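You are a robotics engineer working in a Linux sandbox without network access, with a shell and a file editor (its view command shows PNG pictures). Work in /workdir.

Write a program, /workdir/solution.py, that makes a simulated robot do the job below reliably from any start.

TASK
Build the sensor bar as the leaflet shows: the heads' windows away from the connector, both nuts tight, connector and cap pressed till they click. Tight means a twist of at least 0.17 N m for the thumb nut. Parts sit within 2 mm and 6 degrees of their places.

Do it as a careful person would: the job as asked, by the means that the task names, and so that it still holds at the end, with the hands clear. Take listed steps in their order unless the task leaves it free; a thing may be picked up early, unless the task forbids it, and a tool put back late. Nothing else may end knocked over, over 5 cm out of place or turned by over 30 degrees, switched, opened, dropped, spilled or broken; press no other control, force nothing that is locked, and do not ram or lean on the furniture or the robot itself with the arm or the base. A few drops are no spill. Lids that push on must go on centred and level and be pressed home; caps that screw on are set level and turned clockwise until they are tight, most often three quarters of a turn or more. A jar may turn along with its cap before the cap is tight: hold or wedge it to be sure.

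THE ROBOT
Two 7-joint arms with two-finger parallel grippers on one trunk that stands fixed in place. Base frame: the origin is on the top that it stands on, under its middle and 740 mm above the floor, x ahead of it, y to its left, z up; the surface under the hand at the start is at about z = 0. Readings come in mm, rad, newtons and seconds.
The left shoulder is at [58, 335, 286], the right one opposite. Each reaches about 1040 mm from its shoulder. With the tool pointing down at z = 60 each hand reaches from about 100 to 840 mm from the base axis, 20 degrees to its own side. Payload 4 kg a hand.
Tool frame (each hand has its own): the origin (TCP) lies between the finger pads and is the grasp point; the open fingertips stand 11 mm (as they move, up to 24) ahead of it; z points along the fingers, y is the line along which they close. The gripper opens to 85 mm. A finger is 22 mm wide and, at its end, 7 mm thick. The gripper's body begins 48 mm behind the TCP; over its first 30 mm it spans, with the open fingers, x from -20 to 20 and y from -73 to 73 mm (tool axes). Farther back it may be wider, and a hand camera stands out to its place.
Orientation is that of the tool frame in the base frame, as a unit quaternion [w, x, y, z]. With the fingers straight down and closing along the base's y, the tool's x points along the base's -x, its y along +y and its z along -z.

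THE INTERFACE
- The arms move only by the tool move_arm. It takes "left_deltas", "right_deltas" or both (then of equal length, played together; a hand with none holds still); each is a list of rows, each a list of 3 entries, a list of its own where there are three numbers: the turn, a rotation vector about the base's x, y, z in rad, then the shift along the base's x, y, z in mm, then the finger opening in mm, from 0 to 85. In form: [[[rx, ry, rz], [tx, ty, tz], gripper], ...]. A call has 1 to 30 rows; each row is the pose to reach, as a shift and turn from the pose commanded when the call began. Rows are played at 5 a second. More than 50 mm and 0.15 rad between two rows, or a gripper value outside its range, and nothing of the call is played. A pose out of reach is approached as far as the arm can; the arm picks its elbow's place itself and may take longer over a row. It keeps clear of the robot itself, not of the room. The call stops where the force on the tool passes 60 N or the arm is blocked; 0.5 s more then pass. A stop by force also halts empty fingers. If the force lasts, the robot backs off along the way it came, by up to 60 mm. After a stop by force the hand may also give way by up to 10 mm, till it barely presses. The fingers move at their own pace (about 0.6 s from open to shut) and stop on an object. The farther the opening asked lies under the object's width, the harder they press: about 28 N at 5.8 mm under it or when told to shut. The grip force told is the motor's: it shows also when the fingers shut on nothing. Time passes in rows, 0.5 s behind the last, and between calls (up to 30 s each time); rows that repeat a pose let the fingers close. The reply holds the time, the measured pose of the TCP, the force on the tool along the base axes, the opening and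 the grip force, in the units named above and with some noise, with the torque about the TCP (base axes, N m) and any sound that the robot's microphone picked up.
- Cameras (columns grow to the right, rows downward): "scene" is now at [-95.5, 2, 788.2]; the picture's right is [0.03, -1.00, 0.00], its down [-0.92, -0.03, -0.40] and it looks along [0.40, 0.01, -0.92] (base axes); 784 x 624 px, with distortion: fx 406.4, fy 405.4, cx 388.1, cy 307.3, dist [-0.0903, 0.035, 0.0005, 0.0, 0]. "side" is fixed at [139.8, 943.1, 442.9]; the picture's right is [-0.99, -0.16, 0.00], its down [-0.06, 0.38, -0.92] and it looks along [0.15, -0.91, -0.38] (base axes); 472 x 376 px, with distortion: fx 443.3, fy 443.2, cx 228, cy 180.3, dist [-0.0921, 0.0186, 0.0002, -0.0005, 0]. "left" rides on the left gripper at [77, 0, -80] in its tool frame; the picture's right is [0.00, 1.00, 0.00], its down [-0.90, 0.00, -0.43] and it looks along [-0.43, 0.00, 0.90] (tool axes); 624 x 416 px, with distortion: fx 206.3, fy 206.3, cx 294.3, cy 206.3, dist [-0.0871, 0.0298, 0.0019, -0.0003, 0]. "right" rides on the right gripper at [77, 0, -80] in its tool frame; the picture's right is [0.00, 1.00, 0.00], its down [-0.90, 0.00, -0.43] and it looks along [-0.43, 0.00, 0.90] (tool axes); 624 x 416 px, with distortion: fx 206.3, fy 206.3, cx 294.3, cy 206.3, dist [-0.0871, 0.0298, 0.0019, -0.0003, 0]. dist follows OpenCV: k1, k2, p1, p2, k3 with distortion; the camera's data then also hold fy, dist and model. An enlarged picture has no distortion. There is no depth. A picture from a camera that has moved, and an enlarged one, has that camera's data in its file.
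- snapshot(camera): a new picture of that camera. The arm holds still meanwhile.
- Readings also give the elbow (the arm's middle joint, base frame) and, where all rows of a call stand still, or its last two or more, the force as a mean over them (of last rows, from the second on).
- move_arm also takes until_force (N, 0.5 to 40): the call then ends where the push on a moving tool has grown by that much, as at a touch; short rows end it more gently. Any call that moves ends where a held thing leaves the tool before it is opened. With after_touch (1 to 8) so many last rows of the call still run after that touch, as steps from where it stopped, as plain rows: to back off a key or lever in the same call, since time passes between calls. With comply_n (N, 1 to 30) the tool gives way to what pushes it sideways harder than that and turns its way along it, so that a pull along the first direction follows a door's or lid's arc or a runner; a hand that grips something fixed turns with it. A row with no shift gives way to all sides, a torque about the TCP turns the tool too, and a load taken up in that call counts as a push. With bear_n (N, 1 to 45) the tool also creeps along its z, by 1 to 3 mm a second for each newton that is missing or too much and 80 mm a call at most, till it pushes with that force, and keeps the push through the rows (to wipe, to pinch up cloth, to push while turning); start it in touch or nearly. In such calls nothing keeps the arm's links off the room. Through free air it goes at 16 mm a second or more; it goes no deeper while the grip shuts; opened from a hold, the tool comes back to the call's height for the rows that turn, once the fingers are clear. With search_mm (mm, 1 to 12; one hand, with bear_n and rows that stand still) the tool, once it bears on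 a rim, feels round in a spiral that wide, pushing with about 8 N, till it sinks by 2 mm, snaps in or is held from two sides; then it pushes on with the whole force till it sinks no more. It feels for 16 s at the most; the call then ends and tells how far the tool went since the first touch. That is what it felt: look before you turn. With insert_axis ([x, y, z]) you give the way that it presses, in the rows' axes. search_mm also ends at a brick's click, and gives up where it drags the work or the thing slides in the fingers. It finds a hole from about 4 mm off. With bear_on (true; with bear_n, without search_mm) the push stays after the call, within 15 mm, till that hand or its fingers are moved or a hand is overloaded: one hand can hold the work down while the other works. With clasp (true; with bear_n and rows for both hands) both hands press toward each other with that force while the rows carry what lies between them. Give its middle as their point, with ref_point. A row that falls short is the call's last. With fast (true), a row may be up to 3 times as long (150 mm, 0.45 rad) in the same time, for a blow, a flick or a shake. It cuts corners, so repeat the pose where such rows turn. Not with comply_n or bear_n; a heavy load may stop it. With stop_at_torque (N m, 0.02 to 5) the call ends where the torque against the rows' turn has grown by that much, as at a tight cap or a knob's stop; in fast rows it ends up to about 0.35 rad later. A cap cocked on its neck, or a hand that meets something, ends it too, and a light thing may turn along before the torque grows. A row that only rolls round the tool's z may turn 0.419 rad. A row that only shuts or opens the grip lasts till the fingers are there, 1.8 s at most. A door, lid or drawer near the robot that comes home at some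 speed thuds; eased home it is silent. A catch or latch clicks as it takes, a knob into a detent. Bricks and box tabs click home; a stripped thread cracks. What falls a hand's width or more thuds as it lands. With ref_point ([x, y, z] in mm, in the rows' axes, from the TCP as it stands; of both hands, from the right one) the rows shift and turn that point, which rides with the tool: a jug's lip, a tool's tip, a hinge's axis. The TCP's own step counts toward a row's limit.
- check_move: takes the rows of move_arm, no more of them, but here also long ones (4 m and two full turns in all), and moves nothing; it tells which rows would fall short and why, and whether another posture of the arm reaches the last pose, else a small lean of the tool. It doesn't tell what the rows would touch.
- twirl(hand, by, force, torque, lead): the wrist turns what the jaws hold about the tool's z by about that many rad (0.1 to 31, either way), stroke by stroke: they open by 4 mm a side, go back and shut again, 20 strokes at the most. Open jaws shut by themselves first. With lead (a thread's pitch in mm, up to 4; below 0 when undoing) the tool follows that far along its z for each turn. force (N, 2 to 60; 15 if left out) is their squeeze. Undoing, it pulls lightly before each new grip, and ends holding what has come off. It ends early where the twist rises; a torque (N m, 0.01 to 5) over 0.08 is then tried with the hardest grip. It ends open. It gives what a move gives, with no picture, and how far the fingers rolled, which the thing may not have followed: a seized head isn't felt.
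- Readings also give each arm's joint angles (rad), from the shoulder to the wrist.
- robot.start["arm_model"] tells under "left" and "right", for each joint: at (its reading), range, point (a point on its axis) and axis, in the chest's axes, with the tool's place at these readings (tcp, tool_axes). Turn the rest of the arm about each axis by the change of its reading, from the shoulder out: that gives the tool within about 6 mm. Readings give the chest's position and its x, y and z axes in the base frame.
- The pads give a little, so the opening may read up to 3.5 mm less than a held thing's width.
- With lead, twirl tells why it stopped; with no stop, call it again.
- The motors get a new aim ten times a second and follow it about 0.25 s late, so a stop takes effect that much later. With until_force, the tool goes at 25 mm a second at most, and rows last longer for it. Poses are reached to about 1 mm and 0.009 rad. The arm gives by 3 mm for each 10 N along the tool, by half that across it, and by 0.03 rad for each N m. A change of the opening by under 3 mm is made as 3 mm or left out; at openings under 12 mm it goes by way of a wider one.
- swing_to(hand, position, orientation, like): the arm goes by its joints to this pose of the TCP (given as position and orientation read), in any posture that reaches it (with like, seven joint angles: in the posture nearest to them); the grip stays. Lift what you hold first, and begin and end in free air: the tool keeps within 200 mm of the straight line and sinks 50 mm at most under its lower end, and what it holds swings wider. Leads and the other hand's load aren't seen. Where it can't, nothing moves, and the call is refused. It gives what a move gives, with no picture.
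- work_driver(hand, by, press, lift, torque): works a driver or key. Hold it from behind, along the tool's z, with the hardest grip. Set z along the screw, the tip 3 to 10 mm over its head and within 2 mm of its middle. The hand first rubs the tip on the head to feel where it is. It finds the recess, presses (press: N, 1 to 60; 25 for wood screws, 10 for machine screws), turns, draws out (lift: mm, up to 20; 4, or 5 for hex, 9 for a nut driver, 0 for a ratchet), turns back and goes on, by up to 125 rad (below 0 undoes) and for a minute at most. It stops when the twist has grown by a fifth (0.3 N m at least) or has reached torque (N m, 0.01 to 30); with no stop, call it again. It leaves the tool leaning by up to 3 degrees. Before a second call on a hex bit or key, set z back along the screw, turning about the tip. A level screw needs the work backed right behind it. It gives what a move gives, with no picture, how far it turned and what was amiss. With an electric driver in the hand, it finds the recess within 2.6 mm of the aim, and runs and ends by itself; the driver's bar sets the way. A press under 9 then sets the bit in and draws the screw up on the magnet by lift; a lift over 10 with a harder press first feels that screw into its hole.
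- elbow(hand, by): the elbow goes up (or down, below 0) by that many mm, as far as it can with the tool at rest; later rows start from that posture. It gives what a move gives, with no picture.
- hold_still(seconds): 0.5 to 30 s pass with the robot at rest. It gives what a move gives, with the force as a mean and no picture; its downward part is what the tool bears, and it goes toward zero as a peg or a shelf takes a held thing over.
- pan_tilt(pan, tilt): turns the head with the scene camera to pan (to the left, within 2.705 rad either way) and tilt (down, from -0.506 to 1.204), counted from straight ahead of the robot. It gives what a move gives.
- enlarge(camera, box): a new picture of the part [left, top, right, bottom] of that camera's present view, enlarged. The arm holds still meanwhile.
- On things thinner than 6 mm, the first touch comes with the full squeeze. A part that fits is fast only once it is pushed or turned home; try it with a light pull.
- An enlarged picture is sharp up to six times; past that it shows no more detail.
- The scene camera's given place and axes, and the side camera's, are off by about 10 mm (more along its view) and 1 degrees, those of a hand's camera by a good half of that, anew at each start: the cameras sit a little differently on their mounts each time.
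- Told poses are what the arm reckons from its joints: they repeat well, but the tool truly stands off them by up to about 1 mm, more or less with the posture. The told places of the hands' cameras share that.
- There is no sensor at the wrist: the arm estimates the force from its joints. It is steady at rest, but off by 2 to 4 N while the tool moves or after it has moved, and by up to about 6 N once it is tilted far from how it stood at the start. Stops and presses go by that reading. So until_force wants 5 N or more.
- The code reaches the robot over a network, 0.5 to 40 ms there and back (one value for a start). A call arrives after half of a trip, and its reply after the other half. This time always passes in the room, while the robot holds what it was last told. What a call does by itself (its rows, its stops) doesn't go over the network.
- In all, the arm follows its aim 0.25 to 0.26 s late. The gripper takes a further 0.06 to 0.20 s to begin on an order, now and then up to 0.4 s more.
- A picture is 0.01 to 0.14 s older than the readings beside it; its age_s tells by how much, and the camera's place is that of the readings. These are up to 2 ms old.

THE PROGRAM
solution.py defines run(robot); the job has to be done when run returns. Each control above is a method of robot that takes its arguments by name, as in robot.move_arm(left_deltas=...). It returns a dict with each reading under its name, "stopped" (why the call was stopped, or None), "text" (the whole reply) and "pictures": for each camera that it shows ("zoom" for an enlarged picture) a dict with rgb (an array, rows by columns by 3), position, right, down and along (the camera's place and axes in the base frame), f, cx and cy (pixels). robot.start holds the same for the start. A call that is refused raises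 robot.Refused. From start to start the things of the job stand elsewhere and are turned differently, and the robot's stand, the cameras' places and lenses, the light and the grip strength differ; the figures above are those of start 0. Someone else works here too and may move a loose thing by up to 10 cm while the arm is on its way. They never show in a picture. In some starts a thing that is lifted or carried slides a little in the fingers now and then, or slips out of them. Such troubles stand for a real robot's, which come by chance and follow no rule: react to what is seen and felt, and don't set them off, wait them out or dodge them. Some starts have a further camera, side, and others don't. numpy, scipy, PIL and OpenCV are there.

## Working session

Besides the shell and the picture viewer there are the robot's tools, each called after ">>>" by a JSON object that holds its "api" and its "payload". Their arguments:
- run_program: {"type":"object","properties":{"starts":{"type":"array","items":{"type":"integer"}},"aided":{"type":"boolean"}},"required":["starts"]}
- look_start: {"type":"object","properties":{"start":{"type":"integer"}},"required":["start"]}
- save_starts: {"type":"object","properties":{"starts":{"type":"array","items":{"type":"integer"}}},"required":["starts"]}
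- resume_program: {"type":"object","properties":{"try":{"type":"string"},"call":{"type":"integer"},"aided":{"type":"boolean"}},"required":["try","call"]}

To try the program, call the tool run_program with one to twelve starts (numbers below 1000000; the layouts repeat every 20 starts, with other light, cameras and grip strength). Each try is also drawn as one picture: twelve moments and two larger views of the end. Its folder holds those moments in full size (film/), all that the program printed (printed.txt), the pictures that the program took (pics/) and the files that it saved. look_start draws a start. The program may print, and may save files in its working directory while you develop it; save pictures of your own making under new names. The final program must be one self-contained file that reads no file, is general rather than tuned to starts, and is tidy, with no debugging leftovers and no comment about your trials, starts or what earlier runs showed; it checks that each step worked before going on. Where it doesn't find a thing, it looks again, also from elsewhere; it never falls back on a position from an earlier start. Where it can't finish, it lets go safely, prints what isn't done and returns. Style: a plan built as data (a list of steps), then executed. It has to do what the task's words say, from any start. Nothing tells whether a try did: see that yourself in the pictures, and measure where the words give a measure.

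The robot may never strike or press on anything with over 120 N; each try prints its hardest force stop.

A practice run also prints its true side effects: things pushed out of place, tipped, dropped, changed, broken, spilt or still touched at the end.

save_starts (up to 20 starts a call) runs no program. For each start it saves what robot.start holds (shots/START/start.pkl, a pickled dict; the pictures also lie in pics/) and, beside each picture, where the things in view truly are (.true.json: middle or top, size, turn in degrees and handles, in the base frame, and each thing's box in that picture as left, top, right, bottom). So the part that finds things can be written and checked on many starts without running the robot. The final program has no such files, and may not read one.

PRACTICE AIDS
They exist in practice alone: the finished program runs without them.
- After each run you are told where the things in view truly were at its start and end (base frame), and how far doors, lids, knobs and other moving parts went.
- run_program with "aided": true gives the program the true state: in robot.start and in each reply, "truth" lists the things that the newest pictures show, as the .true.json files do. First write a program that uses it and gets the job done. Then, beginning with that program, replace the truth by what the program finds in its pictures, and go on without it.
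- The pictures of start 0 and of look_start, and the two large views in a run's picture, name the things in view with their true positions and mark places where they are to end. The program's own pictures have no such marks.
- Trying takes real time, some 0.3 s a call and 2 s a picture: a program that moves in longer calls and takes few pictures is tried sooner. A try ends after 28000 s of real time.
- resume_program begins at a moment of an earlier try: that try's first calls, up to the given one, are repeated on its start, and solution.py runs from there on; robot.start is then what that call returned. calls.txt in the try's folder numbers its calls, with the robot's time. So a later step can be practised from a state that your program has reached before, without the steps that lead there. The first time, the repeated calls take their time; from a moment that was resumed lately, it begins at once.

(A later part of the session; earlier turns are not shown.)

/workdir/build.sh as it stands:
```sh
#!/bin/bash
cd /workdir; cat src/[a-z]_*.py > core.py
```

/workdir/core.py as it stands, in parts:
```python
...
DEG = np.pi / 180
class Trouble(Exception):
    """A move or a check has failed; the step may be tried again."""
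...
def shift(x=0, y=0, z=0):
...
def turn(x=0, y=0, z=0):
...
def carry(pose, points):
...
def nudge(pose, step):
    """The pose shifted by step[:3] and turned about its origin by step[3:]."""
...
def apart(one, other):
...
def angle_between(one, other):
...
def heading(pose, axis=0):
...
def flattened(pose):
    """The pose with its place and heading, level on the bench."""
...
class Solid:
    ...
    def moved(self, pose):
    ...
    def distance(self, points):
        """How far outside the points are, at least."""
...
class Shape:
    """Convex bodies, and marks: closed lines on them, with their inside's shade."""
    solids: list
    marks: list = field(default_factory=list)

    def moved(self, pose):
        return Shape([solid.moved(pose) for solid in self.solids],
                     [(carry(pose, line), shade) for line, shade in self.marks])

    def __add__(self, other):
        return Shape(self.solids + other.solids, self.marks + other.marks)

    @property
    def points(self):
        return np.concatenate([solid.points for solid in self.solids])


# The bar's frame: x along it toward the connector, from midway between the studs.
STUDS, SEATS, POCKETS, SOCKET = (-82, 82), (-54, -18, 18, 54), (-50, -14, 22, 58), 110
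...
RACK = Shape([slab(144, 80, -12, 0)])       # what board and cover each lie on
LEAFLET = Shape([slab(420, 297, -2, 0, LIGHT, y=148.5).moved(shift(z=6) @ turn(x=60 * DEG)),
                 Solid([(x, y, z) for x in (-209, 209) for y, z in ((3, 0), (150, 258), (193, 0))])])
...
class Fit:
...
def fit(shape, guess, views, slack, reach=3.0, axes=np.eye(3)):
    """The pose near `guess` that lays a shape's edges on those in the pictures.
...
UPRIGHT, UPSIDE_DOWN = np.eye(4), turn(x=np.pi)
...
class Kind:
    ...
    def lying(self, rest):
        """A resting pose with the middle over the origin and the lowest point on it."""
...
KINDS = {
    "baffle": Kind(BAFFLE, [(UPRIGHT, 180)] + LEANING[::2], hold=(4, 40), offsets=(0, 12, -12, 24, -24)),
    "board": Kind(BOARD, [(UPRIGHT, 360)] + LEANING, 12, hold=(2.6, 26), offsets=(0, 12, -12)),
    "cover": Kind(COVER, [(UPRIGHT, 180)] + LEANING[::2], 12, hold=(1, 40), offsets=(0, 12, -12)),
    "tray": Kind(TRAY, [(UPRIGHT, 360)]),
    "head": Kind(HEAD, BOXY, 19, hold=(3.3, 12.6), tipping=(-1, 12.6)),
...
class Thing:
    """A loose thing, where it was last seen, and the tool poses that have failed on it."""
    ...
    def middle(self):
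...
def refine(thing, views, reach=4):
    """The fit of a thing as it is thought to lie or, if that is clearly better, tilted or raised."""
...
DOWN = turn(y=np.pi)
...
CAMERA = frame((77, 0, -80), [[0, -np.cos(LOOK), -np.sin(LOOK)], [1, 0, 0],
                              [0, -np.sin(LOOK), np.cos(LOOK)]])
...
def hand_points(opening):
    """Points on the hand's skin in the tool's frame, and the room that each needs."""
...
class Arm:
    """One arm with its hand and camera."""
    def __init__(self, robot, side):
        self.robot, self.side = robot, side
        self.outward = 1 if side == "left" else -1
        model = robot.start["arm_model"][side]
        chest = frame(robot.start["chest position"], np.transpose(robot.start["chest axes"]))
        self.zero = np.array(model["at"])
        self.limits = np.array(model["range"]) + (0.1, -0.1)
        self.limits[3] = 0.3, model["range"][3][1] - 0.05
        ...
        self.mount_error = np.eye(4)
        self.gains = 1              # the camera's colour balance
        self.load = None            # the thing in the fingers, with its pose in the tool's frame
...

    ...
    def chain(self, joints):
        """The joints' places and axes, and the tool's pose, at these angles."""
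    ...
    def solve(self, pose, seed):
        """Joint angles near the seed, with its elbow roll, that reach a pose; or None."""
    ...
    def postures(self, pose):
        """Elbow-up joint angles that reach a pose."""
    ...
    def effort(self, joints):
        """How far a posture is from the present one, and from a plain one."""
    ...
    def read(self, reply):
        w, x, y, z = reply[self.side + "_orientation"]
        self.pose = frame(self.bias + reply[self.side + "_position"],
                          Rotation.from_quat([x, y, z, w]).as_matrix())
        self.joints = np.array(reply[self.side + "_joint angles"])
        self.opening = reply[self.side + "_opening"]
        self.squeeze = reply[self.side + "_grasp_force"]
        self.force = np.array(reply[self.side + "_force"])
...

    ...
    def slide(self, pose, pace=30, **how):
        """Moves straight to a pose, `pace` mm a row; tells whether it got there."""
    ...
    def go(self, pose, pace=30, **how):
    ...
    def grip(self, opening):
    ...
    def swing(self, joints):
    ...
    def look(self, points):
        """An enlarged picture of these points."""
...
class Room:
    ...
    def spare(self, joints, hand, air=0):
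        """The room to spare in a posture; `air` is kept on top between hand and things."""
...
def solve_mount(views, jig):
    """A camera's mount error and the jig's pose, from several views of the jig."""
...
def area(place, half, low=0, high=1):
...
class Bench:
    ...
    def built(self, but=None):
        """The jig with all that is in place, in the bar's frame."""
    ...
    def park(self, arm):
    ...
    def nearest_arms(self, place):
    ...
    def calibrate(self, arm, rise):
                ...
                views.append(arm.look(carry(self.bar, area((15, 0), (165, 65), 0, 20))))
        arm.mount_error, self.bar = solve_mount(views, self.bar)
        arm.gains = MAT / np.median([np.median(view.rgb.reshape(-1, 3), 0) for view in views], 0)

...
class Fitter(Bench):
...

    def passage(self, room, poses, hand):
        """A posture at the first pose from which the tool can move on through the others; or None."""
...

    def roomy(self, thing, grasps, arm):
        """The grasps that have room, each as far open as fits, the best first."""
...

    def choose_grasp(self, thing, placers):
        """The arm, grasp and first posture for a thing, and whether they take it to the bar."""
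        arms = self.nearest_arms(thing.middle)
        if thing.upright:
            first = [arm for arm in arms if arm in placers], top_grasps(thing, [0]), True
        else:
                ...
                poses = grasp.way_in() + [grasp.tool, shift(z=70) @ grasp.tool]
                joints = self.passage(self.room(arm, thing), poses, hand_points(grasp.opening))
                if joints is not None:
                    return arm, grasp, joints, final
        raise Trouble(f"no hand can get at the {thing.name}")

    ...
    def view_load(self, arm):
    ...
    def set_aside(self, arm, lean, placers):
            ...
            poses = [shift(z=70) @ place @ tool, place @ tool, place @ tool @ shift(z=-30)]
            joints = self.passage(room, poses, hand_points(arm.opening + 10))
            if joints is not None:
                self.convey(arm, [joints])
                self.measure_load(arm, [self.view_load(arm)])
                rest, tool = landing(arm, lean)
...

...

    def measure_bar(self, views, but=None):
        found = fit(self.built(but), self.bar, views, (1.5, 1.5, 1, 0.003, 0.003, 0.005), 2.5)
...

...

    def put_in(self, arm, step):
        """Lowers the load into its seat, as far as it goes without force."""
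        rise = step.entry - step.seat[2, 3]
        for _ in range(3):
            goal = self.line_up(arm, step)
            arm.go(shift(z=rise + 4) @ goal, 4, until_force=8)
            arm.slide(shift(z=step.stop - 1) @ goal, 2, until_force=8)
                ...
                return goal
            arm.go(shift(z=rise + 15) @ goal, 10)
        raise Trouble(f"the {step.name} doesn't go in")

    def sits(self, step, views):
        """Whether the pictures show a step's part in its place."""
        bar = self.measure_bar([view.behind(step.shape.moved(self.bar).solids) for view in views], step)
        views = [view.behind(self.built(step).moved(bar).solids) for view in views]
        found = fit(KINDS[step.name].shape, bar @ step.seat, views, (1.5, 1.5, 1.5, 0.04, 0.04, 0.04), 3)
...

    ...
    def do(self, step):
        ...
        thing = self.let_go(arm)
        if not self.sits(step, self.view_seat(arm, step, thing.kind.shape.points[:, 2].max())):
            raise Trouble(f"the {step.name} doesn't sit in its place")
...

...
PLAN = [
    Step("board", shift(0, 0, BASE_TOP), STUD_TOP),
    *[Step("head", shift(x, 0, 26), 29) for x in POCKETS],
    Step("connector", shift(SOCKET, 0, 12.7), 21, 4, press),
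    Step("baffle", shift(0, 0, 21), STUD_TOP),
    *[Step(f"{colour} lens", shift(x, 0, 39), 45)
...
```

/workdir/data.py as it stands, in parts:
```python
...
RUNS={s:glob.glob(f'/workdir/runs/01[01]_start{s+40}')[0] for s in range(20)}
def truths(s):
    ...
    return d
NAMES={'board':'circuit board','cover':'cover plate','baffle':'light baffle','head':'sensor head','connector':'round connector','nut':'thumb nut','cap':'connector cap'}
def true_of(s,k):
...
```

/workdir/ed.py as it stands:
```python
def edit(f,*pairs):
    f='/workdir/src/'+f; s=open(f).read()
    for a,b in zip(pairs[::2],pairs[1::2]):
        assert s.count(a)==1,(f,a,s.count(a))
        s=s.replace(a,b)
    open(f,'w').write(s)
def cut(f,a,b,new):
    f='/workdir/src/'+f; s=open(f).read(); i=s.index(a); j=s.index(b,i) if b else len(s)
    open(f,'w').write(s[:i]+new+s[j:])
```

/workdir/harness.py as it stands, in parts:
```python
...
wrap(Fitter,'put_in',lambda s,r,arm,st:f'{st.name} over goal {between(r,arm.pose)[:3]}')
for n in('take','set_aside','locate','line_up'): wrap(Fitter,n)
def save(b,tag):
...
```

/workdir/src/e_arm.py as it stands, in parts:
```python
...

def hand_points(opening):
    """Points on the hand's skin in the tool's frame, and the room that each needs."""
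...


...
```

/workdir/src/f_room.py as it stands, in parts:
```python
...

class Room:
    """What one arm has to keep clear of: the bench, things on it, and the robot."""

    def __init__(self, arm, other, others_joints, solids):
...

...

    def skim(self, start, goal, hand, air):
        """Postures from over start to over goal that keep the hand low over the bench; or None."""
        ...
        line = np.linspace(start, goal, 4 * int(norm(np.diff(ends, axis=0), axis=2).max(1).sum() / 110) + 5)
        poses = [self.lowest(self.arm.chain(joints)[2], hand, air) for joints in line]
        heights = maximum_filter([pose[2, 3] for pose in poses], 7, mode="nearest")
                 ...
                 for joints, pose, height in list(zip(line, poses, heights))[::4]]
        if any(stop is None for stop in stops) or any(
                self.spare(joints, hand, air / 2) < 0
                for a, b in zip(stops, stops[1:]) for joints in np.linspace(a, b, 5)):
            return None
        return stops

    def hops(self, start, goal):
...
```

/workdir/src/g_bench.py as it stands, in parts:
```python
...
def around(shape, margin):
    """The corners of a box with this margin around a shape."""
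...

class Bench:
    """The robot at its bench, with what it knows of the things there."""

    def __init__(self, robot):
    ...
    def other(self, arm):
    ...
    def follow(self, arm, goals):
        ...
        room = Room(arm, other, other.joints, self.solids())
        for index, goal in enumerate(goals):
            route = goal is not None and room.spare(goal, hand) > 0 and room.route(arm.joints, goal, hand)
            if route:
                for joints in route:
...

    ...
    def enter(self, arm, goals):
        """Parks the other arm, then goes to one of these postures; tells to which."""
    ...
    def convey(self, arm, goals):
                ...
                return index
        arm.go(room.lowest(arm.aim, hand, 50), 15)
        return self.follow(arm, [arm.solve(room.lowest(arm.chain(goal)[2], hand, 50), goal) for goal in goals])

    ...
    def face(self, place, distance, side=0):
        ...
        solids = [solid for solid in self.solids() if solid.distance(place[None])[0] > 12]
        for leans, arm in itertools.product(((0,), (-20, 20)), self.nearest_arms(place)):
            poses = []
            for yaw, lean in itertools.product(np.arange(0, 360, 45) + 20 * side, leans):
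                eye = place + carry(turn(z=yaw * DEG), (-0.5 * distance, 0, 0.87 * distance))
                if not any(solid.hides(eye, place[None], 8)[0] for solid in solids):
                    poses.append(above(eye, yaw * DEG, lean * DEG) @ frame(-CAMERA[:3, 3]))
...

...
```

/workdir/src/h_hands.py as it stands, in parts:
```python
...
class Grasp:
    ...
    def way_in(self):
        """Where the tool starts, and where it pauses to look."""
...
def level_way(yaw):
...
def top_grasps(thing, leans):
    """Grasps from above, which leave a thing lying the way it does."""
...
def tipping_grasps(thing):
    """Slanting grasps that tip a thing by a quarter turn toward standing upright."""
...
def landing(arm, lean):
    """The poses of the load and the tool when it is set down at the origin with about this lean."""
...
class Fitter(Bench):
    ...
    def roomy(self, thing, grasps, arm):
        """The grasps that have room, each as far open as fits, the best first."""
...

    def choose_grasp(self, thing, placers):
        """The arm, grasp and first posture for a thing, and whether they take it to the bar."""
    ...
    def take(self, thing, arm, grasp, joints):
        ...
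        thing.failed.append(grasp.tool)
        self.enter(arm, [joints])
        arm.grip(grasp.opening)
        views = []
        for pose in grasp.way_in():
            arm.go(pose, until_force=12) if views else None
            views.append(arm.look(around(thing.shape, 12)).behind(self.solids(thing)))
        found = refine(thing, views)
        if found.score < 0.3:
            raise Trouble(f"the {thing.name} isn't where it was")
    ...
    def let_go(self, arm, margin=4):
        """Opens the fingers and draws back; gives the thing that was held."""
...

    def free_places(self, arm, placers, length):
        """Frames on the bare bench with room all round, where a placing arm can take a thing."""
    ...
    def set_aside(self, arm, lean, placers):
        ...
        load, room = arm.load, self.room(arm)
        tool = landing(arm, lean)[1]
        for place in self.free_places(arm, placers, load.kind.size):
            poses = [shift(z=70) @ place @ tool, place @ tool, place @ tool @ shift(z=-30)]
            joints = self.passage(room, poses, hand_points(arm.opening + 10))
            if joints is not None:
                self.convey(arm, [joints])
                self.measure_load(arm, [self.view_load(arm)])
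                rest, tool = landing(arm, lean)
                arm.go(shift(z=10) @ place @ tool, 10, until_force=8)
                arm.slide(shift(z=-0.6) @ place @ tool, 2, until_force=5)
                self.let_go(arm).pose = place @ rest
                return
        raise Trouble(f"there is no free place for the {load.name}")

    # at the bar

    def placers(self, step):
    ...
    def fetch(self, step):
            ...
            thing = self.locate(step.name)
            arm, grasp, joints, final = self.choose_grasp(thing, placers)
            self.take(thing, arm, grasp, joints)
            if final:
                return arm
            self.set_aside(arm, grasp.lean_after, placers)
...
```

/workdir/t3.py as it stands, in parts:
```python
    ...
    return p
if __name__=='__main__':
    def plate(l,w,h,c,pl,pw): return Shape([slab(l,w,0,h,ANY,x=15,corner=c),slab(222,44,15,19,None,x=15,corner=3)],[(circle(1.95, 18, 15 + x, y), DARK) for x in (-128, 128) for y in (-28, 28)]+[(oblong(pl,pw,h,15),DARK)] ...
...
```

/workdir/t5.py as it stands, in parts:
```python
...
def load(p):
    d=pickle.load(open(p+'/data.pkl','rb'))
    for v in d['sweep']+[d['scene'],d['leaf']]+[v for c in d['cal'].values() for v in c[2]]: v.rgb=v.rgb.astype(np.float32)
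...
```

View /workdir/v/a.png

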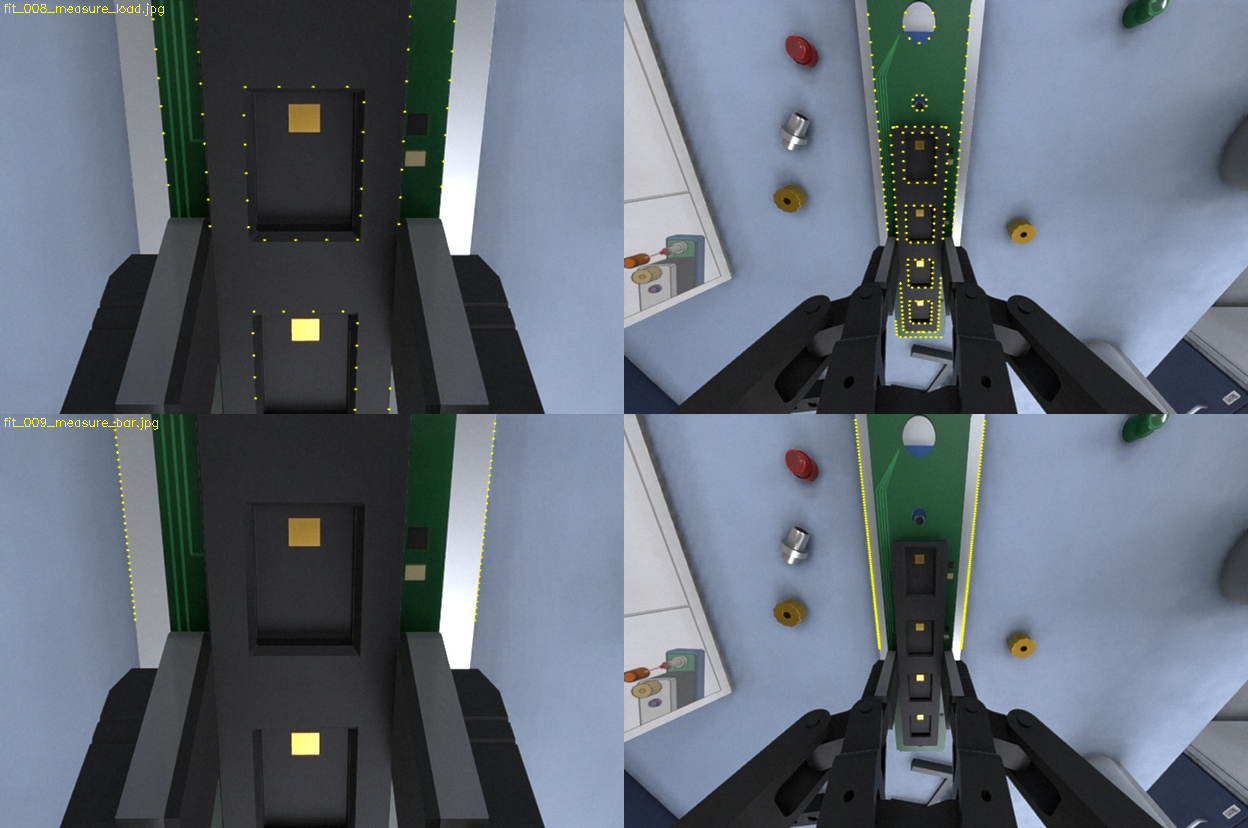

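```bash
cd /workdir; python3 - <<'E'
from ed import *
cut('h_hands.py','    def measure_bar(','    def put_in','''    def measure_bar(self, arm, views, but=None):
        """Finds out where the bar stands by this arm's reckoning."""
        if arm.load:
            views = [view.behind(arm.load.shape.moved(view.tool).solids) for view in views]
        found = fit(self.built(but), arm.bar, views, (1.5, 1.5, 1, 0.003, 0.003, 0.005), 2.5)
        if found.score < 0.3:
            raise Trouble("the bar isn't seen")
        arm.bar = found.pose

    def view_seat(self, arm, step, high):
        """Views of the whole bar, and close up of a seat with what is up to this high over it."""
        kind = KINDS[step.name]
        end = np.sign(carry(inv(self.bar) @ arm.pose, CAMERA[:3, 3])[0]) * STUDS[1]
        close = area((end, 0), (35, 35), 0, high) if kind.long else area((0, 0), (24, 24), 0, high)
        return [arm.look(carry(self.bar @ step.seat, close)),
                arm.look(carry(self.bar, area((15, 0), (140, 45), 0, 60)))]

    def approach(self, arm, step):
        """Carries the load to over its seat, or beside it if it would hide the bar; gives the seat."""
        load, room = arm.load, self.room(arm)
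        if not load.kind.repeat:
            load.pose = load.pose @ turn(z=-heading(DOWN @ load.pose))
        seats = [step.seat @ turn(z=yaw * DEG) for yaw in range(0, 360, load.kind.repeat or 180)]
        seats.sort(key=lambda seat: -(seat @ inv(load.pose))[0, 0] * step.seat[0, 3])
        options = []
        for seat, aside in itertools.product(seats, (-55, 55) if load.kind.long else (0,)):
            poses = [arm.bar @ shift(0, y, step.rise + z) @ seat @ inv(load.pose)
                     for y, z in ((aside, 25), (0, 12), (0, 4))]
            options += [(seat, joints) for joints in itertools.islice(
                self.passages(room, poses, hand_points(arm.opening)), 2)]
        if not step.seat[0, 3]:
            options.sort(key=lambda option: arm.effort(option[1]))
        return options[self.convey(arm, [joints for _, joints in options])][0]

    def line_up(self, arm, step):
        """Brings the load exactly over its seat; gives the tool's pose that seats it."""
        load, seat = arm.load, self.approach(arm, step)
        high = step.rise + 12 + load.kind.shape.points[:, 2].max()
        views = self.view_seat(arm, step, high) if load.kind.long else [self.view_load(arm)]
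        self.measure_load(arm, views)
        if load.kind.long:
            self.measure_bar(arm, views)
        goal = arm.bar @ seat @ inv(load.pose)
        arm.go(shift(z=step.rise + 12) @ goal, 15, until_force=8)
        for _ in range(4):
            views = self.view_seat(arm, step, high)
            self.measure_load(arm, views)
            self.measure_bar(arm, views)
            last, goal = goal, arm.bar @ seat @ inv(load.pose)
            arm.go(shift(z=step.rise + 12) @ goal)
            if apart(last, goal) < 1.5 and angle_between(last, goal) < 0.02:
                break
        return goal

''')
cut('h_hands.py','    def passage(','    def roomy','''    def passages(self, room, poses, hand):
        """Postures at the first pose from which the tool can move on through the others."""
        for start in room.arm.postures(poses[0]):
            joints = start
            for pose in poses:
                joints = room.arm.solve(pose, joints)
                if joints is None or room.spare(joints, hand) < 0:
                    break
            else:
                yield start

''')
edit('h_hands.py','''                joints = self.passage(self.room(arm, thing), poses, hand_points(grasp.opening))
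                if joints is not None:
''','''                for joints in self.passages(rooms[arm], poses, hand_points(grasp.opening)):
''','''        arms = self.nearest_arms(thing.middle)
''','''        arms = self.nearest_arms(thing.middle)
        rooms = {arm: self.room(arm, thing) for arm in arms}
''','''            joints = self.passage(room, poses, hand_points(arm.opening + 10))
            if joints is not None:
                self.convey(arm, [joints])
''','''            for joints in itertools.islice(self.passages(room, poses, hand_points(arm.opening + 10)), 1):
                try:
                    self.convey(arm, [joints])
                except NoWay:
                    continue
''','''        rise = step.entry - step.seat[2, 3]
        for _ in range(3):''','''        for _ in range(3):''','shift(z=rise + 4) @ goal','shift(z=step.rise + 4) @ goal','shift(z=rise + 15) @ goal','shift(z=step.rise + 15) @ goal',
'''    def sits(self, step, views):''','''    def sits(self, arm, step, views):''',
'''        bar = self.measure_bar([view.behind(step.shape.moved(self.bar).solids) for view in views], step)
''','''        self.measure_bar(arm, [view.behind(step.shape.moved(arm.bar).solids) for view in views], step)
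        bar = arm.bar
''','self.sits(step,','self.sits(arm, step,')
edit('g_bench.py','''        arm.mount_error, self.bar = solve_mount(views, self.bar)
''','''        arm.mount_error, arm.bar = solve_mount(views, self.bar)
        self.bar = arm.bar
''')
edit('e_arm.py','''        self.gains = 1 ''','''        self.bar = None             # the bar's pose by this arm's reckoning
        self.gains = 1 ''')
edit('i_plan.py','''    @property
    def shape''','''    @property
    def rise(self):
        return self.entry - self.seat[2, 3]

    @property
    def shape''')
E
./build.sh
cat > fake.py <<'E'
"""offline kinematic stand-in for planning tests"""
import core,sys,traceback
from data import *
cv2.setNumThreads(1)
class Fake:
    class Refused(Exception): pass
    def __init__(s,start):
        s.start=start; s.m={k:Arm(s,k) for k in('left','right')}; s.j={k:a.joints for k,a in s.m.items()}; s.op={k:85 for k in s.m}; s.w=0; s.n=0; s.trace=[]
        for k,a in s.m.items(): s.start[k+'_position']=list(a.chain(a.joints)[2][:3,3])
    def reply(s):
        r={'stopped':None,'text':'click'}; s.n+=1
        for k,a in s.m.items():
            P=a.chain(s.j[k])[2]; x,y,z,w=Rotation.from_matrix(P[:3,:3]).as_quat()
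            r.update({k+'_position':P[:3,3],k+'_orientation':[w,x,y,z],k+'_joint angles':s.j[k],k+'_opening':s.op[k],k+'_grasp_force':0,k+'_force':[0,0,0]})
        return r
    def swing_to(s,hand,position,orientation,like): s.j[hand]=np.array(like); s.trace.append(position); return s.reply()
    def twirl(s,**k): return s.reply()
    def move_arm(s,left_deltas=None,right_deltas=None,**k):
        side='left' if left_deltas else 'right'; a=s.m[side]; P=a.chain(s.j[side])[2]
        for r,t,g in left_deltas or right_deltas:
            lim=a.limits; a.limits=lim+(-.08,.08); j=a.solve(nudge(P,np.r_[t,r]),s.j[side]); a.limits=lim
            if j is None: print('   fake: unreachable',side,P[:3,3],t); break
            s.j[side]=j; s.op[side]=g if g>0 else s.w
        return s.reply()
class Dummy:
    def behind(s,x): return s
    def shows(s,p): return np.zeros(1)
Arm.look=lambda s,p: Dummy()
core.refine=lambda t,v,reach=4: Fit(t.pose,1,1)
class Sim(Fitter):
    def update(s,t,v): return True
    def measure_load(s,a,v): pass
    def measure_bar(s,*a): pass
    def sits(s,*a): return True
    def take(s,t,a,g,j):
        s.robot.w=g.width; s.notes.append(f"{t.name[:4]}:{a.side[0]}{np.arccos(-g.tool[2,2])/DEG:.0f}"); super().take(t,a,g,j); s.robot.trace=[]
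    def convey(s,a,g):
        s.robot.trace=[]; r=super().convey(a,g); z=max(p[2] for p in s.robot.trace)-28
        if z>85: s.notes.append('HIGH%d'%z)
        return r
def make(n):
    st=pickle.load(open(f'shots/{n}/start.pkl','rb')); b=Sim(Fake(st)); b.notes=[]
    d=pickle.load(open(RUNS[n]+'/data.pkl','rb')); b.bar=d['cal']['left'][1]
    for a in b.arms: a.bar=b.bar
    T=truths(n); l=[t for t in T if t['name']=='leaflet'][0]
    b.leaflet=LEAFLET.moved(shift(*l['centre'][:2])@turn(z=l['yaw']*DEG)@shift(y=-96.5)).solids
    for k,kind in KINDS.items():
        if k=='tray':
            h=[t for t in T if t['name']=='sensor head'][0]; c=true_of(n,k)[0]; b.things.append(Thing(k,shift(*c[:2])@turn(z=h['yaw']*DEG))); continue
        for t in T:
            if t['name']==NAMES.get(k,k):
                rest=turn(y=np.pi/2) if t['tilt']>45 else UPRIGHT
                b.things.append(Thing(k,shift(*t['centre'][:2],kind.level)@turn(z=t['yaw']*DEG)@kind.lying(rest)))
                if kind.long and kind.level: b.racks+=RACK.moved(b.things[-1].pose@shift(kind.middle[0])).solids
    for a in b.arms: b.park(a)
    return b
if __name__=='__main__':
  for n in map(int,sys.argv[1:]):
    t=time.time(); b=make(n)
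    for step in PLAN:
        try: b.do(step)
        except Trouble as e:
            b.notes.append(f'\n   !!{step.name}: {e} {[f.name for f in traceback.extract_tb(e.__traceback__)][2:]}\n')
            for a in b.arms:
                a.load=None
                if a not in b.parked: a.slide(shift(z=80)@a.aim)
            b.things=[t for t in b.things if t is not next((t for t in b.things if t.name==step.name),None)]; b.done.append(step)
    print(n,'%.0fs'%(time.time()-t),b.robot.n,' '.join(x for x in b.notes),flush=True)
E
export OMP_NUM_THREADS=1 OPENBLAS_NUM_THREADS=1; timeout 500 python3 fake.py 0 1 2 > /tmp/a 2>&1 & timeout 500 python3 fake.py 7 10 11 > /tmp/b 2>&1; wait; cat /tmp/a /tmp/b
```

```text
0 11s 336 boar:l15 HIGH98 boar:l0 HIGH129 head:l0 head:l0 head:l0 head:l15 head:l0 
   !!connector: no camera gets there ['fetch', 'locate', 'examine', 'face']
 baff:l0 red :r0 HIGH96 gree:r0 yell:r0 purp:r0 cove:r0 nut:r0 nut:r0 cap:r0
   fake: unreachable left [486.71 244.67  55.39] [np.float64(0.0), np.float64(0.0), np.float64(60.0)]
   fake: unreachable left [486.6  244.66  85.34] [np.float64(0.0), np.float64(0.0), np.float64(26.666666666666668)]
1 14s 398 boar:l0 head:l0 head:l0 head:l15 head:l0 head:l30 
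   !!head: the left hand stopped short: None ['fetch', 'set_aside', 'let_go', 'go']
 conn:l35 conn:l0 HIGH87 baff:l0 red :l0 gree:l0 yell:r0 purp:r0 cove:r15 HIGH979 cove:r0 nut:r0 nut:r0 cap:r0
2 11s 382 boar:l0 head:l0 head:l0 head:l0 head:l0 conn:r50 HIGH146 conn:r0 HIGH87 baff:l0 red :r0 gree:r0 yell:r0 purp:r0 cove:l15 cove:l0 nut:r0 nut:r0 cap:l0
Traceback (most recent call last):
  File "/workdir/fake.py", line 59, in <module>
    t=time.time(); b=make(n)
                     ~~~~^^^
  File "/workdir/fake.py", line 45, in make
    T=truths(n); l=[t for t in T if t['name']=='leaflet'][0]
                   ~~~~~~~~~~~~~~~~~~~~~~~~~~~~~~~~~~~~~~^^^
IndexError: list index out of range
```

```bash
cd /workdir; python3 - <<'E'
from ed import *
edit('g_bench.py','''        for leans, arm in itertools.product(((0,), (-20, 20)), self.nearest_arms(place)):
            poses = []
            for yaw, lean in itertools.product(np.arange(0, 360, 45) + 20 * side, leans):
                eye = place + carry(turn(z=yaw * DEG), (-0.5 * distance, 0, 0.87 * distance))
''','''        for angles, arm in itertools.product(FACING, self.nearest_arms(place)):
            poses = []
            for yaw, (slant, lean) in itertools.product(np.arange(0, 360, 45) + 20 * side, angles):
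                eye = place + carry(turn(z=yaw * DEG) @ turn(y=-slant * DEG), (0, 0, distance))
''','''

class Bench:''','''# How far from upright a camera looks at a thing, with the tool's lean: the best first.
FACING = [[(30, 0)], [(30, -20), (25, 20)], [(40, -35), (12, 35)], [(50, -45), (-25, 55)]]


class Bench:''')
cut('h_hands.py','        tool = landing(arm, lean)[1]','    # at the bar','''        tool = landing(arm, lean)[1]
        back = tool @ shift(z=-30)
        options = list(itertools.islice((
            (place, joints) for place in self.free_places(arm, placers, load.kind.size)
            for joints in itertools.islice(self.passages(
                room, [place @ pose for pose in (shift(z=50) @ tool, tool, back, shift(z=60) @ back)],
                hand_points(arm.opening + 10)), 1)), 24))
        options.sort(key=lambda option: arm.effort(option[1]))
        place = options[self.convey(arm, [joints for _, joints in options])][0]
        self.measure_load(arm, [self.view_load(arm)])
        rest, tool = landing(arm, lean)
        arm.go(shift(z=10) @ place @ tool, 10, until_force=8)
        arm.slide(shift(z=-0.6) @ place @ tool, 2, until_force=5)
        self.let_go(arm).pose = place @ rest

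''')
edit('f_room.py','''        if any(stop is None for stop in stops) or any(
                self.spare(joints, hand, air / 2) < 0
                for a, b in zip(stops, stops[1:]) for joints in np.linspace(a, b, 5)):
            return None
        return stops
''','''        if any(stop is None for stop in stops):
            return None
        floor = min(0, self.spare(stops[0], hand, air / 2) - 1)
        clear = all(self.spare(joints, hand, air / 2) > floor
                    for a, b in zip(stops, stops[1:]) for joints in np.linspace(a, b, 5))
        return stops if clear else None
''')
E
./build.sh
python3 - <<'E'
s=open('fake.py').read()
s=s.replace("""l=[t for t in T if t['name']=='leaflet'][0]
    b.leaflet=LEAFLET.moved(shift(*l['centre'][:2])@turn(z=l['yaw']*DEG)@shift(y=-96.5)).solids""","""l=[t for t in T if t['name']=='leaflet']
    b.leaflet=LEAFLET.moved(shift(*l[0]['centre'][:2])@turn(z=l[0]['yaw']*DEG)@shift(y=-96.5) if l else flattened(d['leaflet'])).solids""")
open('fake.py','w').write(s)
E
cat > fakeall.sh <<'E'
export OMP_NUM_THREADS=1 OPENBLAS_NUM_THREADS=1; timeout 560 python3 fake.py 0 1 2 3 4 5 6 7 8 9 > /tmp/a 2>&1 & timeout 560 python3 fake.py 10 11 12 13 14 15 16 17 18 19 > /tmp/b 2>&1; wait; cat /tmp/a /tmp/b | sed -E 's/ [a-z ]{4}:[lr]0//g'
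E
bash fakeall.sh
```

```text
0 14s 383 boar:l15 head:l15 conn:r55 HIGH102 HIGH96 nut:r0 nut:r0 cap:r0
1 33s 402 head:l15 head:l30 conn:l45 HIGH87 cove:r15 HIGH995 nut:r0 nut:r0 cap:r0
2 13s 383 conn:r50 HIGH87 cove:l15 HIGH109 nut:r0 nut:r0 cap:l0
3 18s 352 conn:l35 gree:l15 nut:r0 nut:r0 cap:r0
4 20s 417 boar:l15 conn:l35 HIGH128 HIGH87 cove:l15 nut:r0 nut:l0 nut:l0 cap:l0
5 15s 370 head:r15 conn:r50 HIGH86 nut:r0 nut:r0 cap:r0
6 12s 355 conn:r55 nut:l0 nut:l0 cap:r0
   fake: unreachable right [ 315.22 -344.75   54.43] [np.float64(0.0), np.float64(0.0), np.float64(-13.0)]
7 24s 444 head:r15 conn:r35 red :l15 nut:r15 nut:r0 nut:l15 nut:l0 cap:r0
8 31s 426 head:l15 head:l15 head:l15 head:l15 head:l15 
   !!head: the head won't come to hand ['fetch']
 head:r15 conn:l55 
   !!connector: the left arm finds no free way ['fetch', 'take', 'take', 'enter', 'follow']
 yell:r15 nut:r0 nut:r0 cap:r0
9 14s 383 conn:r45 HIGH147 cove:l15 nut:l0 nut:l0 cap:r0
10 15s 378 
   !!connector: the connector won't come to hand ['fetch']
 HIGH177 nut:r0 nut:l0 cap:l0
11 25s 432 HIGH103 
   !!connector: the connector won't come to hand ['fetch']
 cove:l15 nut:l15 nut:l0 nut:r0 cap:r0
12 17s 391 
   !!connector: the connector won't come to hand ['fetch']
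 HIGH87 cove:l30 HIGH107 nut:r0 HIGH94 nut:r0 cap:r0
13 27s 432 head:l15 head:r15 conn:r35 purp:r15 nut:r0 nut:r0 cap:r0
14 24s 397 head:l15 head:r15 conn:r55 yell:r15 nut:r0 nut:r0 cap:r0
15 23s 428 boar:l15 conn:l35 gree:r45 cove:l30 HIGH106 nut:r0 nut:r0 cap:r0
16 35s 445 head:r15 HIGH185 conn:r15 
   !!connector: the connector won't come to hand ['fetch']
 purp:r15 HIGH86 nut:r0 HIGH204 nut:r0 cap:r15 cap:r0
17 16s 370 conn:l35 HIGH97 HIGH121 yell:l15 nut:r0 nut:r0 cap:r0
18 16s 395 head:l15 conn:l55 HIGH182 HIGH86 cove:r15 nut:r0 nut:l0 cap:r0
19 22s 411 head:l15 conn:r55 red :r15 HIGH86 nut:r0 nut:r15 nut:r0 cap:l0
```

```bash
cd /workdir; export OMP_NUM_THREADS=1 OPENBLAS_NUM_THREADS=1; cat > t16.py <<'E'
from fake import *
f=Sim.choose_grasp
def g(s,t,p):
    r=f(s,t,p); print('  ',t.name,t.middle,'z',t.pose[:3,2],[a.side for a in p],r[0].side,pp(r[1].tool),r[3],np.round(r[2],1)); return r
Sim.choose_grasp=g
for a in sys.argv[1:]:
    n,name=a.split(':'); b=make(int(n)); print(n,b.bar[:2,3])
    for step in PLAN:
        if step.name!=name: b.things.remove(next(t for t in b.things if t.name==step.name)); b.done.append(step); continue
        try: b.do(step)
        except Trouble as e: print(e); break
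    print(b.notes)
E
python3 t16.py 8:head 11:connector 10:connector 16:connector 1:cover
```

```text
8 [314.91 -34.79]
   head [ 250. -314.   24.] z [0. 0. 1.] ['left', 'right'] left [ 250.   -314.     46.77] yaw 92.0 tilt 180.0 True [ 1.3  1.   0.   0.7 -0.   1.4 -2.9]
   head [ 252. -364.   24.] z [0. 0. 1.] ['left', 'right'] left [ 251.64 -353.81   48.78] yaw 92.0 tilt 165.0 False [ 1.3  0.9  0.   1.  -0.1  1.  -2.8]
   head [ 120.   -254.79    5.  ] z [-0.  0.  1.] ['left', 'right'] left [ 127.21 -247.58   29.78] yaw 45.0 tilt 165.0 False [ 1.3  0.7  0.   1.5 -0.3  0.9 -1.9]
   head [ 120.   -254.79    5.  ] z [-0. -0.  1.] ['left', 'right'] left [ 127.21 -247.58   29.78] yaw 45.0 tilt 165.0 False [ 1.3  0.7  0.   1.5 -0.3  0.9 -1.9]
   head [ 120.   -254.79    5.  ] z [-0. -0.  1.] ['left', 'right'] left [ 127.21 -247.58   29.78] yaw 45.0 tilt 165.0 False [ 1.3  0.7  0.   1.5 -0.3  0.9 -1.9]
   head [ 120.   -254.79    5.  ] z [-0. -0.  1.] ['left', 'right'] left [ 127.21 -247.58   29.78] yaw 45.0 tilt 165.0 False [ 1.3  0.7  0.   1.5 -0.3  0.9 -1.9]
the head won't come to hand
['head:l0', 'head:l15', 'head:l15', 'head:l15', 'head:l15', 'head:l15']
11 [314.99 265.23]
   connector [392.  161.    9.5] z [ 0.99 -0.1   0.  ] ['left', 'right'] left [392.   161.    25.81] yaw -6.0 tilt 180.0 False [ 0.5  0.4  0.   2.  -0.   0.7 -0.4]
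   connector [480.   -14.77   9.5 ] z [ 0.71 -0.71 -0.  ] ['left', 'right'] right [496.79 -31.57  27.36] yaw -45.0 tilt 145.0 False [ 0.3  0.9  0.   1.2 -0.5  1.4 -0.8]
   connector [ 520.   -194.77   14.  ] z [ 0. -0.  1.] ['left', 'right'] right [ 520.   -194.77   38.68] yaw -180.0 tilt 180.0 True [ 0.3  0.6  0.   1.6 -0.   0.9  2.9]
['conn:l0', 'HIGH104', 'conn:r35', 'conn:r0']
10 [315.28  64.76]
   connector [365.  -73.    9.5] z [-0.07 -1.    0.  ] ['left', 'right'] right [368.99 -73.28  25.28] yaw -4.0 tilt 180.0 False [ 0.7  0.4  0.   1.9  0.   0.8 -0.8]
   connector [ 520.   -255.24    9.5 ] z [-0. -1.  0.] ['left', 'right'] right [ 520.   -282.3    24.05] yaw 90.0 tilt 125.0 False [-0.5  0.9  0.   1.6 -0.9  1.3  2.6]
   connector [ 520.   -395.24   14.  ] z [-0.  0.  1.] ['left', 'right'] right [ 520.   -395.24   38.68] yaw -45.0 tilt 180.0 True [-0.1  0.5  0.   1.7  0.   0.9 -0.6]
['conn:r0', 'conn:r55', 'conn:r0']
16 [ 315.11 -134.32]
   connector [ 469.  -373.     9.5] z [1.   0.03 0.  ] ['left', 'right'] right [ 469.35 -383.01   27.32] yaw -88.0 tilt 165.0 False [-0.3  0.5  0.   1.8 -0.3  0.9 -1. ]
   connector [ 540.   -434.32    9.5 ] z [ 0.71 -0.71 -0.  ] ['left', 'right'] right [ 540.   -434.32   25.28] yaw -135.0 tilt 180.0 False [-0.2  0.6  0.   1.6  0.   0.9 -2.1]
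   connector [ 540.   -434.32    9.5 ] z [ 0.71 -0.71  0.  ] ['left', 'right'] right [ 540.   -434.32   25.28] yaw -135.0 tilt 180.0 False [-0.2  0.6  0.   1.6  0.   0.9 -2.1]
   connector [ 540.   -434.32    9.5 ] z [ 0.71 -0.71 -0.  ] ['left', 'right'] right [ 540.   -434.32   25.28] yaw -135.0 tilt 180.0 False [-0.2  0.6  0.   1.6  0.   0.9 -2.1]
   connector [ 540.   -434.32    9.5 ] z [ 0.71 -0.71  0.  ] ['left', 'right'] right [ 540.   -434.32   25.28] yaw -135.0 tilt 180.0 False [-0.2  0.6  0.   1.6  0.   0.9 -2.1]
the connector won't come to hand
['conn:r15', 'conn:r0', 'conn:r0', 'conn:r0', 'conn:r0']
1 [315.27  64.68]
   cover [243. 389.  16.] z [0. 0. 1.] ['left', 'right'] left [244.99 394.48  37.6 ] yaw 70.0 tilt 165.0 False [-0.6  0.2  0.   2.3 -0.2  0.8 -0.5]
   cover [500.   444.68   4.  ] z [0. 0. 1.] ['left', 'right'] left [500.   444.68  23.52] yaw 135.0 tilt 180.0 True [-0.3  0.5  0.   1.7  0.   0.9 -2.1]
['cove:l15', 'cove:l0']
```

```bash
cd /workdir; python3 - <<'E'
from ed import *
cut('h_hands.py','    def choose_grasp','    def take(','''    def find_grasp(self, thing, arms, grasps):
        """The best of these grasps that one of the arms can make: arm, grasp, first posture; or None."""
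        grasps = self.roomy(thing, grasps, arms[0]) if arms else []
        for arm in arms:
            room = self.room(arm, thing)
            for grasp in grasps:
                poses = grasp.way_in() + [grasp.tool, shift(z=60) @ grasp.tool]
                for joints in self.passages(room, poses, hand_points(grasp.opening)):
                    return arm, grasp, joints
        return None

    def onward_grasp(self, thing, placers):
        """A grasp that takes an upright thing to the bar, or that tips any other."""
        arms = self.nearest_arms(thing.middle)
        if thing.upright:
            return self.find_grasp(thing, [arm for arm in arms if arm in placers], top_grasps(thing, [0]))
        return self.find_grasp(thing, arms, tipping_grasps(thing))

''')
cut('h_hands.py','    def free_places','        place = options[','''    def free_places(self, arm, tool):
        """Frames on the bare bench with room all round, the handiest for this tool pose first."""
        grid = np.array([(x, self.bar[1, 3] + y, 6) for x in range(120, 541, 30) for y in range(-540, 541, 30)])
        strain = np.array([abs(norm(grid[:, :2] - one.foot[:2], axis=1) - 440) for one in self.arms])
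        costs = 0.1 * strain[self.arms.index(arm)] + 0.04 * norm(grid - arm.pose[:3, 3], axis=1)
        solids, places = self.solids(), []
        for yaw in np.arange(0, 360, 30) * DEG:
            line = grid[:, None] + np.outer(np.linspace(-0.5, 0.5, 9), arm.load.kind.size * level_way(yaw))
            free = np.min([solid.distance(line.reshape(-1, 3)) for solid in solids], 0).reshape(-1, 9).min(1)
            total = costs + 12 * angle_between(turn(z=yaw) @ tool, arm.pose) - 0.6 * np.minimum(free, 75)
            places += [(cost, shift(x, y) @ turn(z=yaw)) for cost, (x, y, _) in zip(total[free > 30], grid[free > 30])]
        return [place for _, place in sorted(places, key=operator.itemgetter(0))]

    def set_aside(self, arm, lean, placers):
        """Sets the load down on the bare bench, with the tool at this lean, where it is easy to take."""
        room, options = self.room(arm), []
        rest, tool = landing(arm, lean)
        back = tool @ shift(z=-30)
        for place in self.free_places(arm, tool):
            if sum(apart(place, other) < 70 for other, _ in options) < 2:
                poses = [place @ pose for pose in (shift(z=50) @ tool, tool, back, shift(z=60) @ back)]
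                joints = next(self.passages(room, poses, hand_points(arm.opening + 10)), None)
                if joints is not None and self.onward_grasp(Thing(arm.load.name, place @ rest), placers):
                    options.append((place, joints))
            if len(options) == 8:
                break
        options.sort(key=lambda option: arm.effort(option[1]) // 1)
''')
edit('h_hands.py','''            arm, grasp, joints, final = self.choose_grasp(thing, placers)
            self.take(thing, arm, grasp, joints)
            if final:
''','''            onward = self.onward_grasp(thing, placers)
            found = onward or self.find_grasp(thing, self.nearest_arms(thing.middle),
                                              top_grasps(thing, [0, 15, -15, 30, -30]))
            if not found:
                raise Trouble(f"no hand can get at the {step.name}")
            arm, grasp, joints = found
            self.take(thing, arm, grasp, joints)
            if onward and thing.upright:
''')
cut('f_room.py','    def skim(','        poses = [self.lowest','''    def skim(self, start, goal, bow, hand, air):
        """Postures from over start to over goal that keep the hand low over the bench; or None.

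        bow: what is added to the joint angles halfway.
        """
        def way(count):
            return np.linspace(start, goal, count) + np.outer(np.sin(np.linspace(0, np.pi, count)), bow)

        track = [carry(self.arm.chain(joints)[2], hand[0]) for joints in way(7)]
        line = way(4 * int(norm(np.diff(track, axis=0), axis=2).max(1).sum() / 130) + 5)
''')
edit('f_room.py','''

class Room:''','''
# Ways to bow a path: not at all, outward, inward, and round the arm's foot either way.
BOWS = np.array([(0, 0, 0, 0, 0, 0, 0), (0, 0.2, 0, -0.45, 0, 0.25, 0), (0, -0.2, 0, 0.4, 0, -0.2, 0),
                 (0.25, 0, 0, 0, 0, 0, 0), (-0.25, 0, 0, 0, 0, 0, 0)])


class Room:''')
edit('g_bench.py','''        for index, goal in enumerate(goals):
            stops = room.skim(arm.joints, goal, hand, air)
''','''        for bow, (index, goal) in itertools.product(BOWS, enumerate(goals)):
            stops = room.skim(arm.joints, goal, bow, hand, air)
''')
edit('e_arm.py','def hand_points(','@functools.lru_cache(64)\ndef hand_points(')
E
./build.sh; sed -i "s/^wrap(Fitter,'choose_grasp'.*/wrap(Fitter,'take',lambda s,r,t,arm,g,j:f'{t.name} {arm.side} {pp(g.tool)} w {g.width:.1f} op {g.opening:.1f} cost {g.cost:.1f}')/; s/for n in('take',/for n in(/" harness.py; bash fakeall.sh
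```

```text
0 13s 374 boar:l15 head:l15 conn:r55 HIGH102 HIGH96 nut:r0 nut:r0 cap:r0
1 25s 387 head:l15 head:l30 conn:l45 HIGH87 cove:r15 HIGH213 nut:r0 nut:r0 cap:r0
2 22s 370 conn:r50 HIGH87 cove:l15 nut:r0 nut:r0 cap:l0
3 16s 346 conn:l35 HIGH87 gree:l15 nut:r0 nut:r0 cap:r0
4 47s 397 boar:l15 conn:l35 cove:l15 nut:r0 nut:l0 nut:l0 cap:l0
5 17s 360 head:r15 conn:r50 nut:r0 nut:r0 cap:r0
6 13s 346 conn:r55 nut:l0 nut:l0 cap:r0
   fake: unreachable right [ 315.22 -344.88   54.43] [np.float64(0.0), np.float64(0.0), np.float64(-13.0)]
7 28s 430 head:r15 conn:r35 red :l15 nut:r15 nut:r0 nut:l15 nut:l0 cap:r0
8 26s 372 head:l15 head:r15 conn:l50 
   !!connector: the left arm finds no free way ['fetch', 'take', 'take', 'enter', 'follow']
 yell:r15 nut:r0 nut:r0 cap:r0
9 12s 369 conn:r45 HIGH142 cove:l15 nut:l0 nut:l0 cap:r0
10 12s 348 conn:l35 HIGH87 HIGH177 nut:r0 nut:l0 cap:l0
11 24s 393 conn:l50 cove:l15 nut:l15 nut:l0 nut:r0 cap:r0
12 17s 363 conn:r55 HIGH87 cove:l30 HIGH107 nut:r0 HIGH94 nut:r0 cap:r0
13 28s 418 head:l15 head:r15 conn:r35 purp:r15 nut:r0 nut:r0 cap:r0
14 26s 385 head:l15 head:r15 conn:r55 yell:r15 nut:r0 nut:r0 cap:r0
15 55s 398 boar:l15 HIGH93 conn:l35 HIGH87 gree:l55 cove:l30 HIGH106 nut:r0 nut:r0 cap:r0
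16 35s 410 head:r15 HIGH165 conn:r15 conn:r55 purp:r15 HIGH86 nut:r0 HIGH199 nut:r0 cap:r15 cap:r0
17 22s 364 conn:l35 HIGH97 HIGH121 yell:l15 nut:r0 nut:r0 cap:r0
18 19s 386 head:l15 conn:l55 HIGH182 cove:r15 nut:r0 nut:l0 cap:r0
19 19s 395 head:l15 conn:r55 red :r15 nut:r0 nut:r15 nut:r0 cap:l0
```

```bash
cd /workdir; python3 - <<'E'
from ed import *
cut('g_bench.py','        for bow, (index, goal)','        arm.go(room.lowest','''        ways = []
        for bow, (index, goal) in itertools.product(BOWS, enumerate(goals)):
            stops = room.skim(arm.joints, goal, bow, hand, air)
            if stops:
                heights = [arm.chain(joints)[2][2, 3] for joints in stops]
                ways.append((max(heights) + 5 * len(stops), heights[0], stops[1:], index))
                if max(heights) < 125:
                    break
        if ways:
            _, height, stops, index = min(ways, key=operator.itemgetter(0))
            arm.go(shift(z=height - arm.pose[2, 3]) @ arm.aim, 15)
            for joints in stops:
                arm.swing(joints)
            return index
''')
edit('h_hands.py','''        self.enter(arm, [joints])
        arm.grip(grasp.opening)
        views = []
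        for pose in grasp.way_in():
            arm.go(pose, until_force=12) if views else None
            views.append(arm.look(around(thing.shape, 12)).behind(self.solids(thing)))
        found = refine(thing, views)
''','''        arm.grip(grasp.opening)
        self.enter(arm, [joints])
        views = [arm.look(around(thing.shape, 12))]
        arm.go(grasp.way_in()[1], until_force=12)
        views.append(arm.look(around(thing.shape, 12)))
        found = refine(thing, [view.behind(self.solids(thing)) for view in views])
''')
E
./build.sh; export OMP_NUM_THREADS=1; python3 fake.py 8 10 16 | sed -E 's/ [a-z ]{4}:[lr]0//g'
```

```text
8 23s 373 head:l15 head:r15 conn:l50 
   !!connector: the left arm finds no free way ['fetch', 'take', 'take', 'enter', 'follow']
 yell:r15 nut:r0 nut:r0 cap:r0
10 15s 348 conn:l35 HIGH87 HIGH127 nut:r0 nut:l0 cap:l0
16 38s 409 head:r15 conn:r15 conn:r55 purp:r15 HIGH86 nut:r0 nut:r0 cap:r15 cap:r0
```

>>> {"api": "run_program", "payload": {"starts": [1]}}

```text
start 1: the program ran to its end; ended at 296 s after 120 calls; force stops 0; side effects: none; picture: runs/015_start1/film.png
truly, at the start (base frame, mm): circuit board middle [317.0, 358.0, 17.0], turned -110.0 degrees; light baffle middle [507.0, 415.0, 12.0], turned -166.0 degrees; cover plate middle [243.0, 389.0, 16.0], turned -110.0 degrees; sensor head middle [180.0, -170.0, 24.0], turned -98.0 degrees; red lens middle [397.0, -53.0, 8.0], turned -117.0 degrees; sensor head middle [173.0, -219.0, 24.0], turned -98.0 degrees; green lens middle [169.0, -77.0, 8.0], turned 89.0 degrees; sensor head middle [165.0, -269.0, 24.0], turned -98.0 degrees; yellow lens middle [469.0, -350.0, 8.0], turned -18.0 degrees; sensor head middle [158.0, -318.0, 24.0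], turned -98.0 degrees; purple lens middle [328.0, -436.0, 8.0], turned -130.0 degrees; thumb nut middle [213.0, 92.0, 7.0], turned -139.0 degrees; thumb nut middle [435.0, 57.0, 7.0], turned 10.0 degrees; round connector middle [415.0, -1.0, 10.0], turned -125.0 degrees; connector cap middle [447.0, -240.0, 7.0], turned -8.0 degrees; leaflet middle [598.0, -63.0, 133.0], turned -98.0 degrees
truly, at the end (base frame, mm): circuit board middle [315.0, 50.0, 24.0], turned -90.0 degrees; light baffle middle [507.0, 415.0, 12.0], turned -166.0 degrees; cover plate middle [243.0, 389.0, 16.0], turned -110.0 degrees; sensor head middle [180.0, -170.0, 24.0], turned -98.0 degrees; red lens middle [397.0, -53.0, 8.0], turned -117.0 degrees; sensor head middle [315.0, 115.0, 31.0], turned -90.0 degrees; green lens middle [169.0, -77.0, 8.0], turned 89.0 degrees; sensor head middle [165.0, -269.0, 24.0], turned -98.0 degrees; yellow lens middle [469.0, -350.0, 8.0], turned -18.0 degrees; sensor head middle [158.0, -318.0, 24.0], turned -98.0 degrees; purple lens middle [328.0, -436.0, 8.0], turned -130.0 degrees; thumb nut middle [213.0, 92.0, 7.0], turned -139.0 degrees; thumb nut middle [435.0, 57.0, 7.0], turned 10.0 degrees; round connector middle [415.0, -1.0, 10.0], turned -125.0 degrees; connector cap middle [447.0, -240.0, 7.0], turned -8.0 degrees; bar base middle [315.0, 50.0, 34.0], turned -90.0 degrees
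1 the head doesn't sit in its place
```

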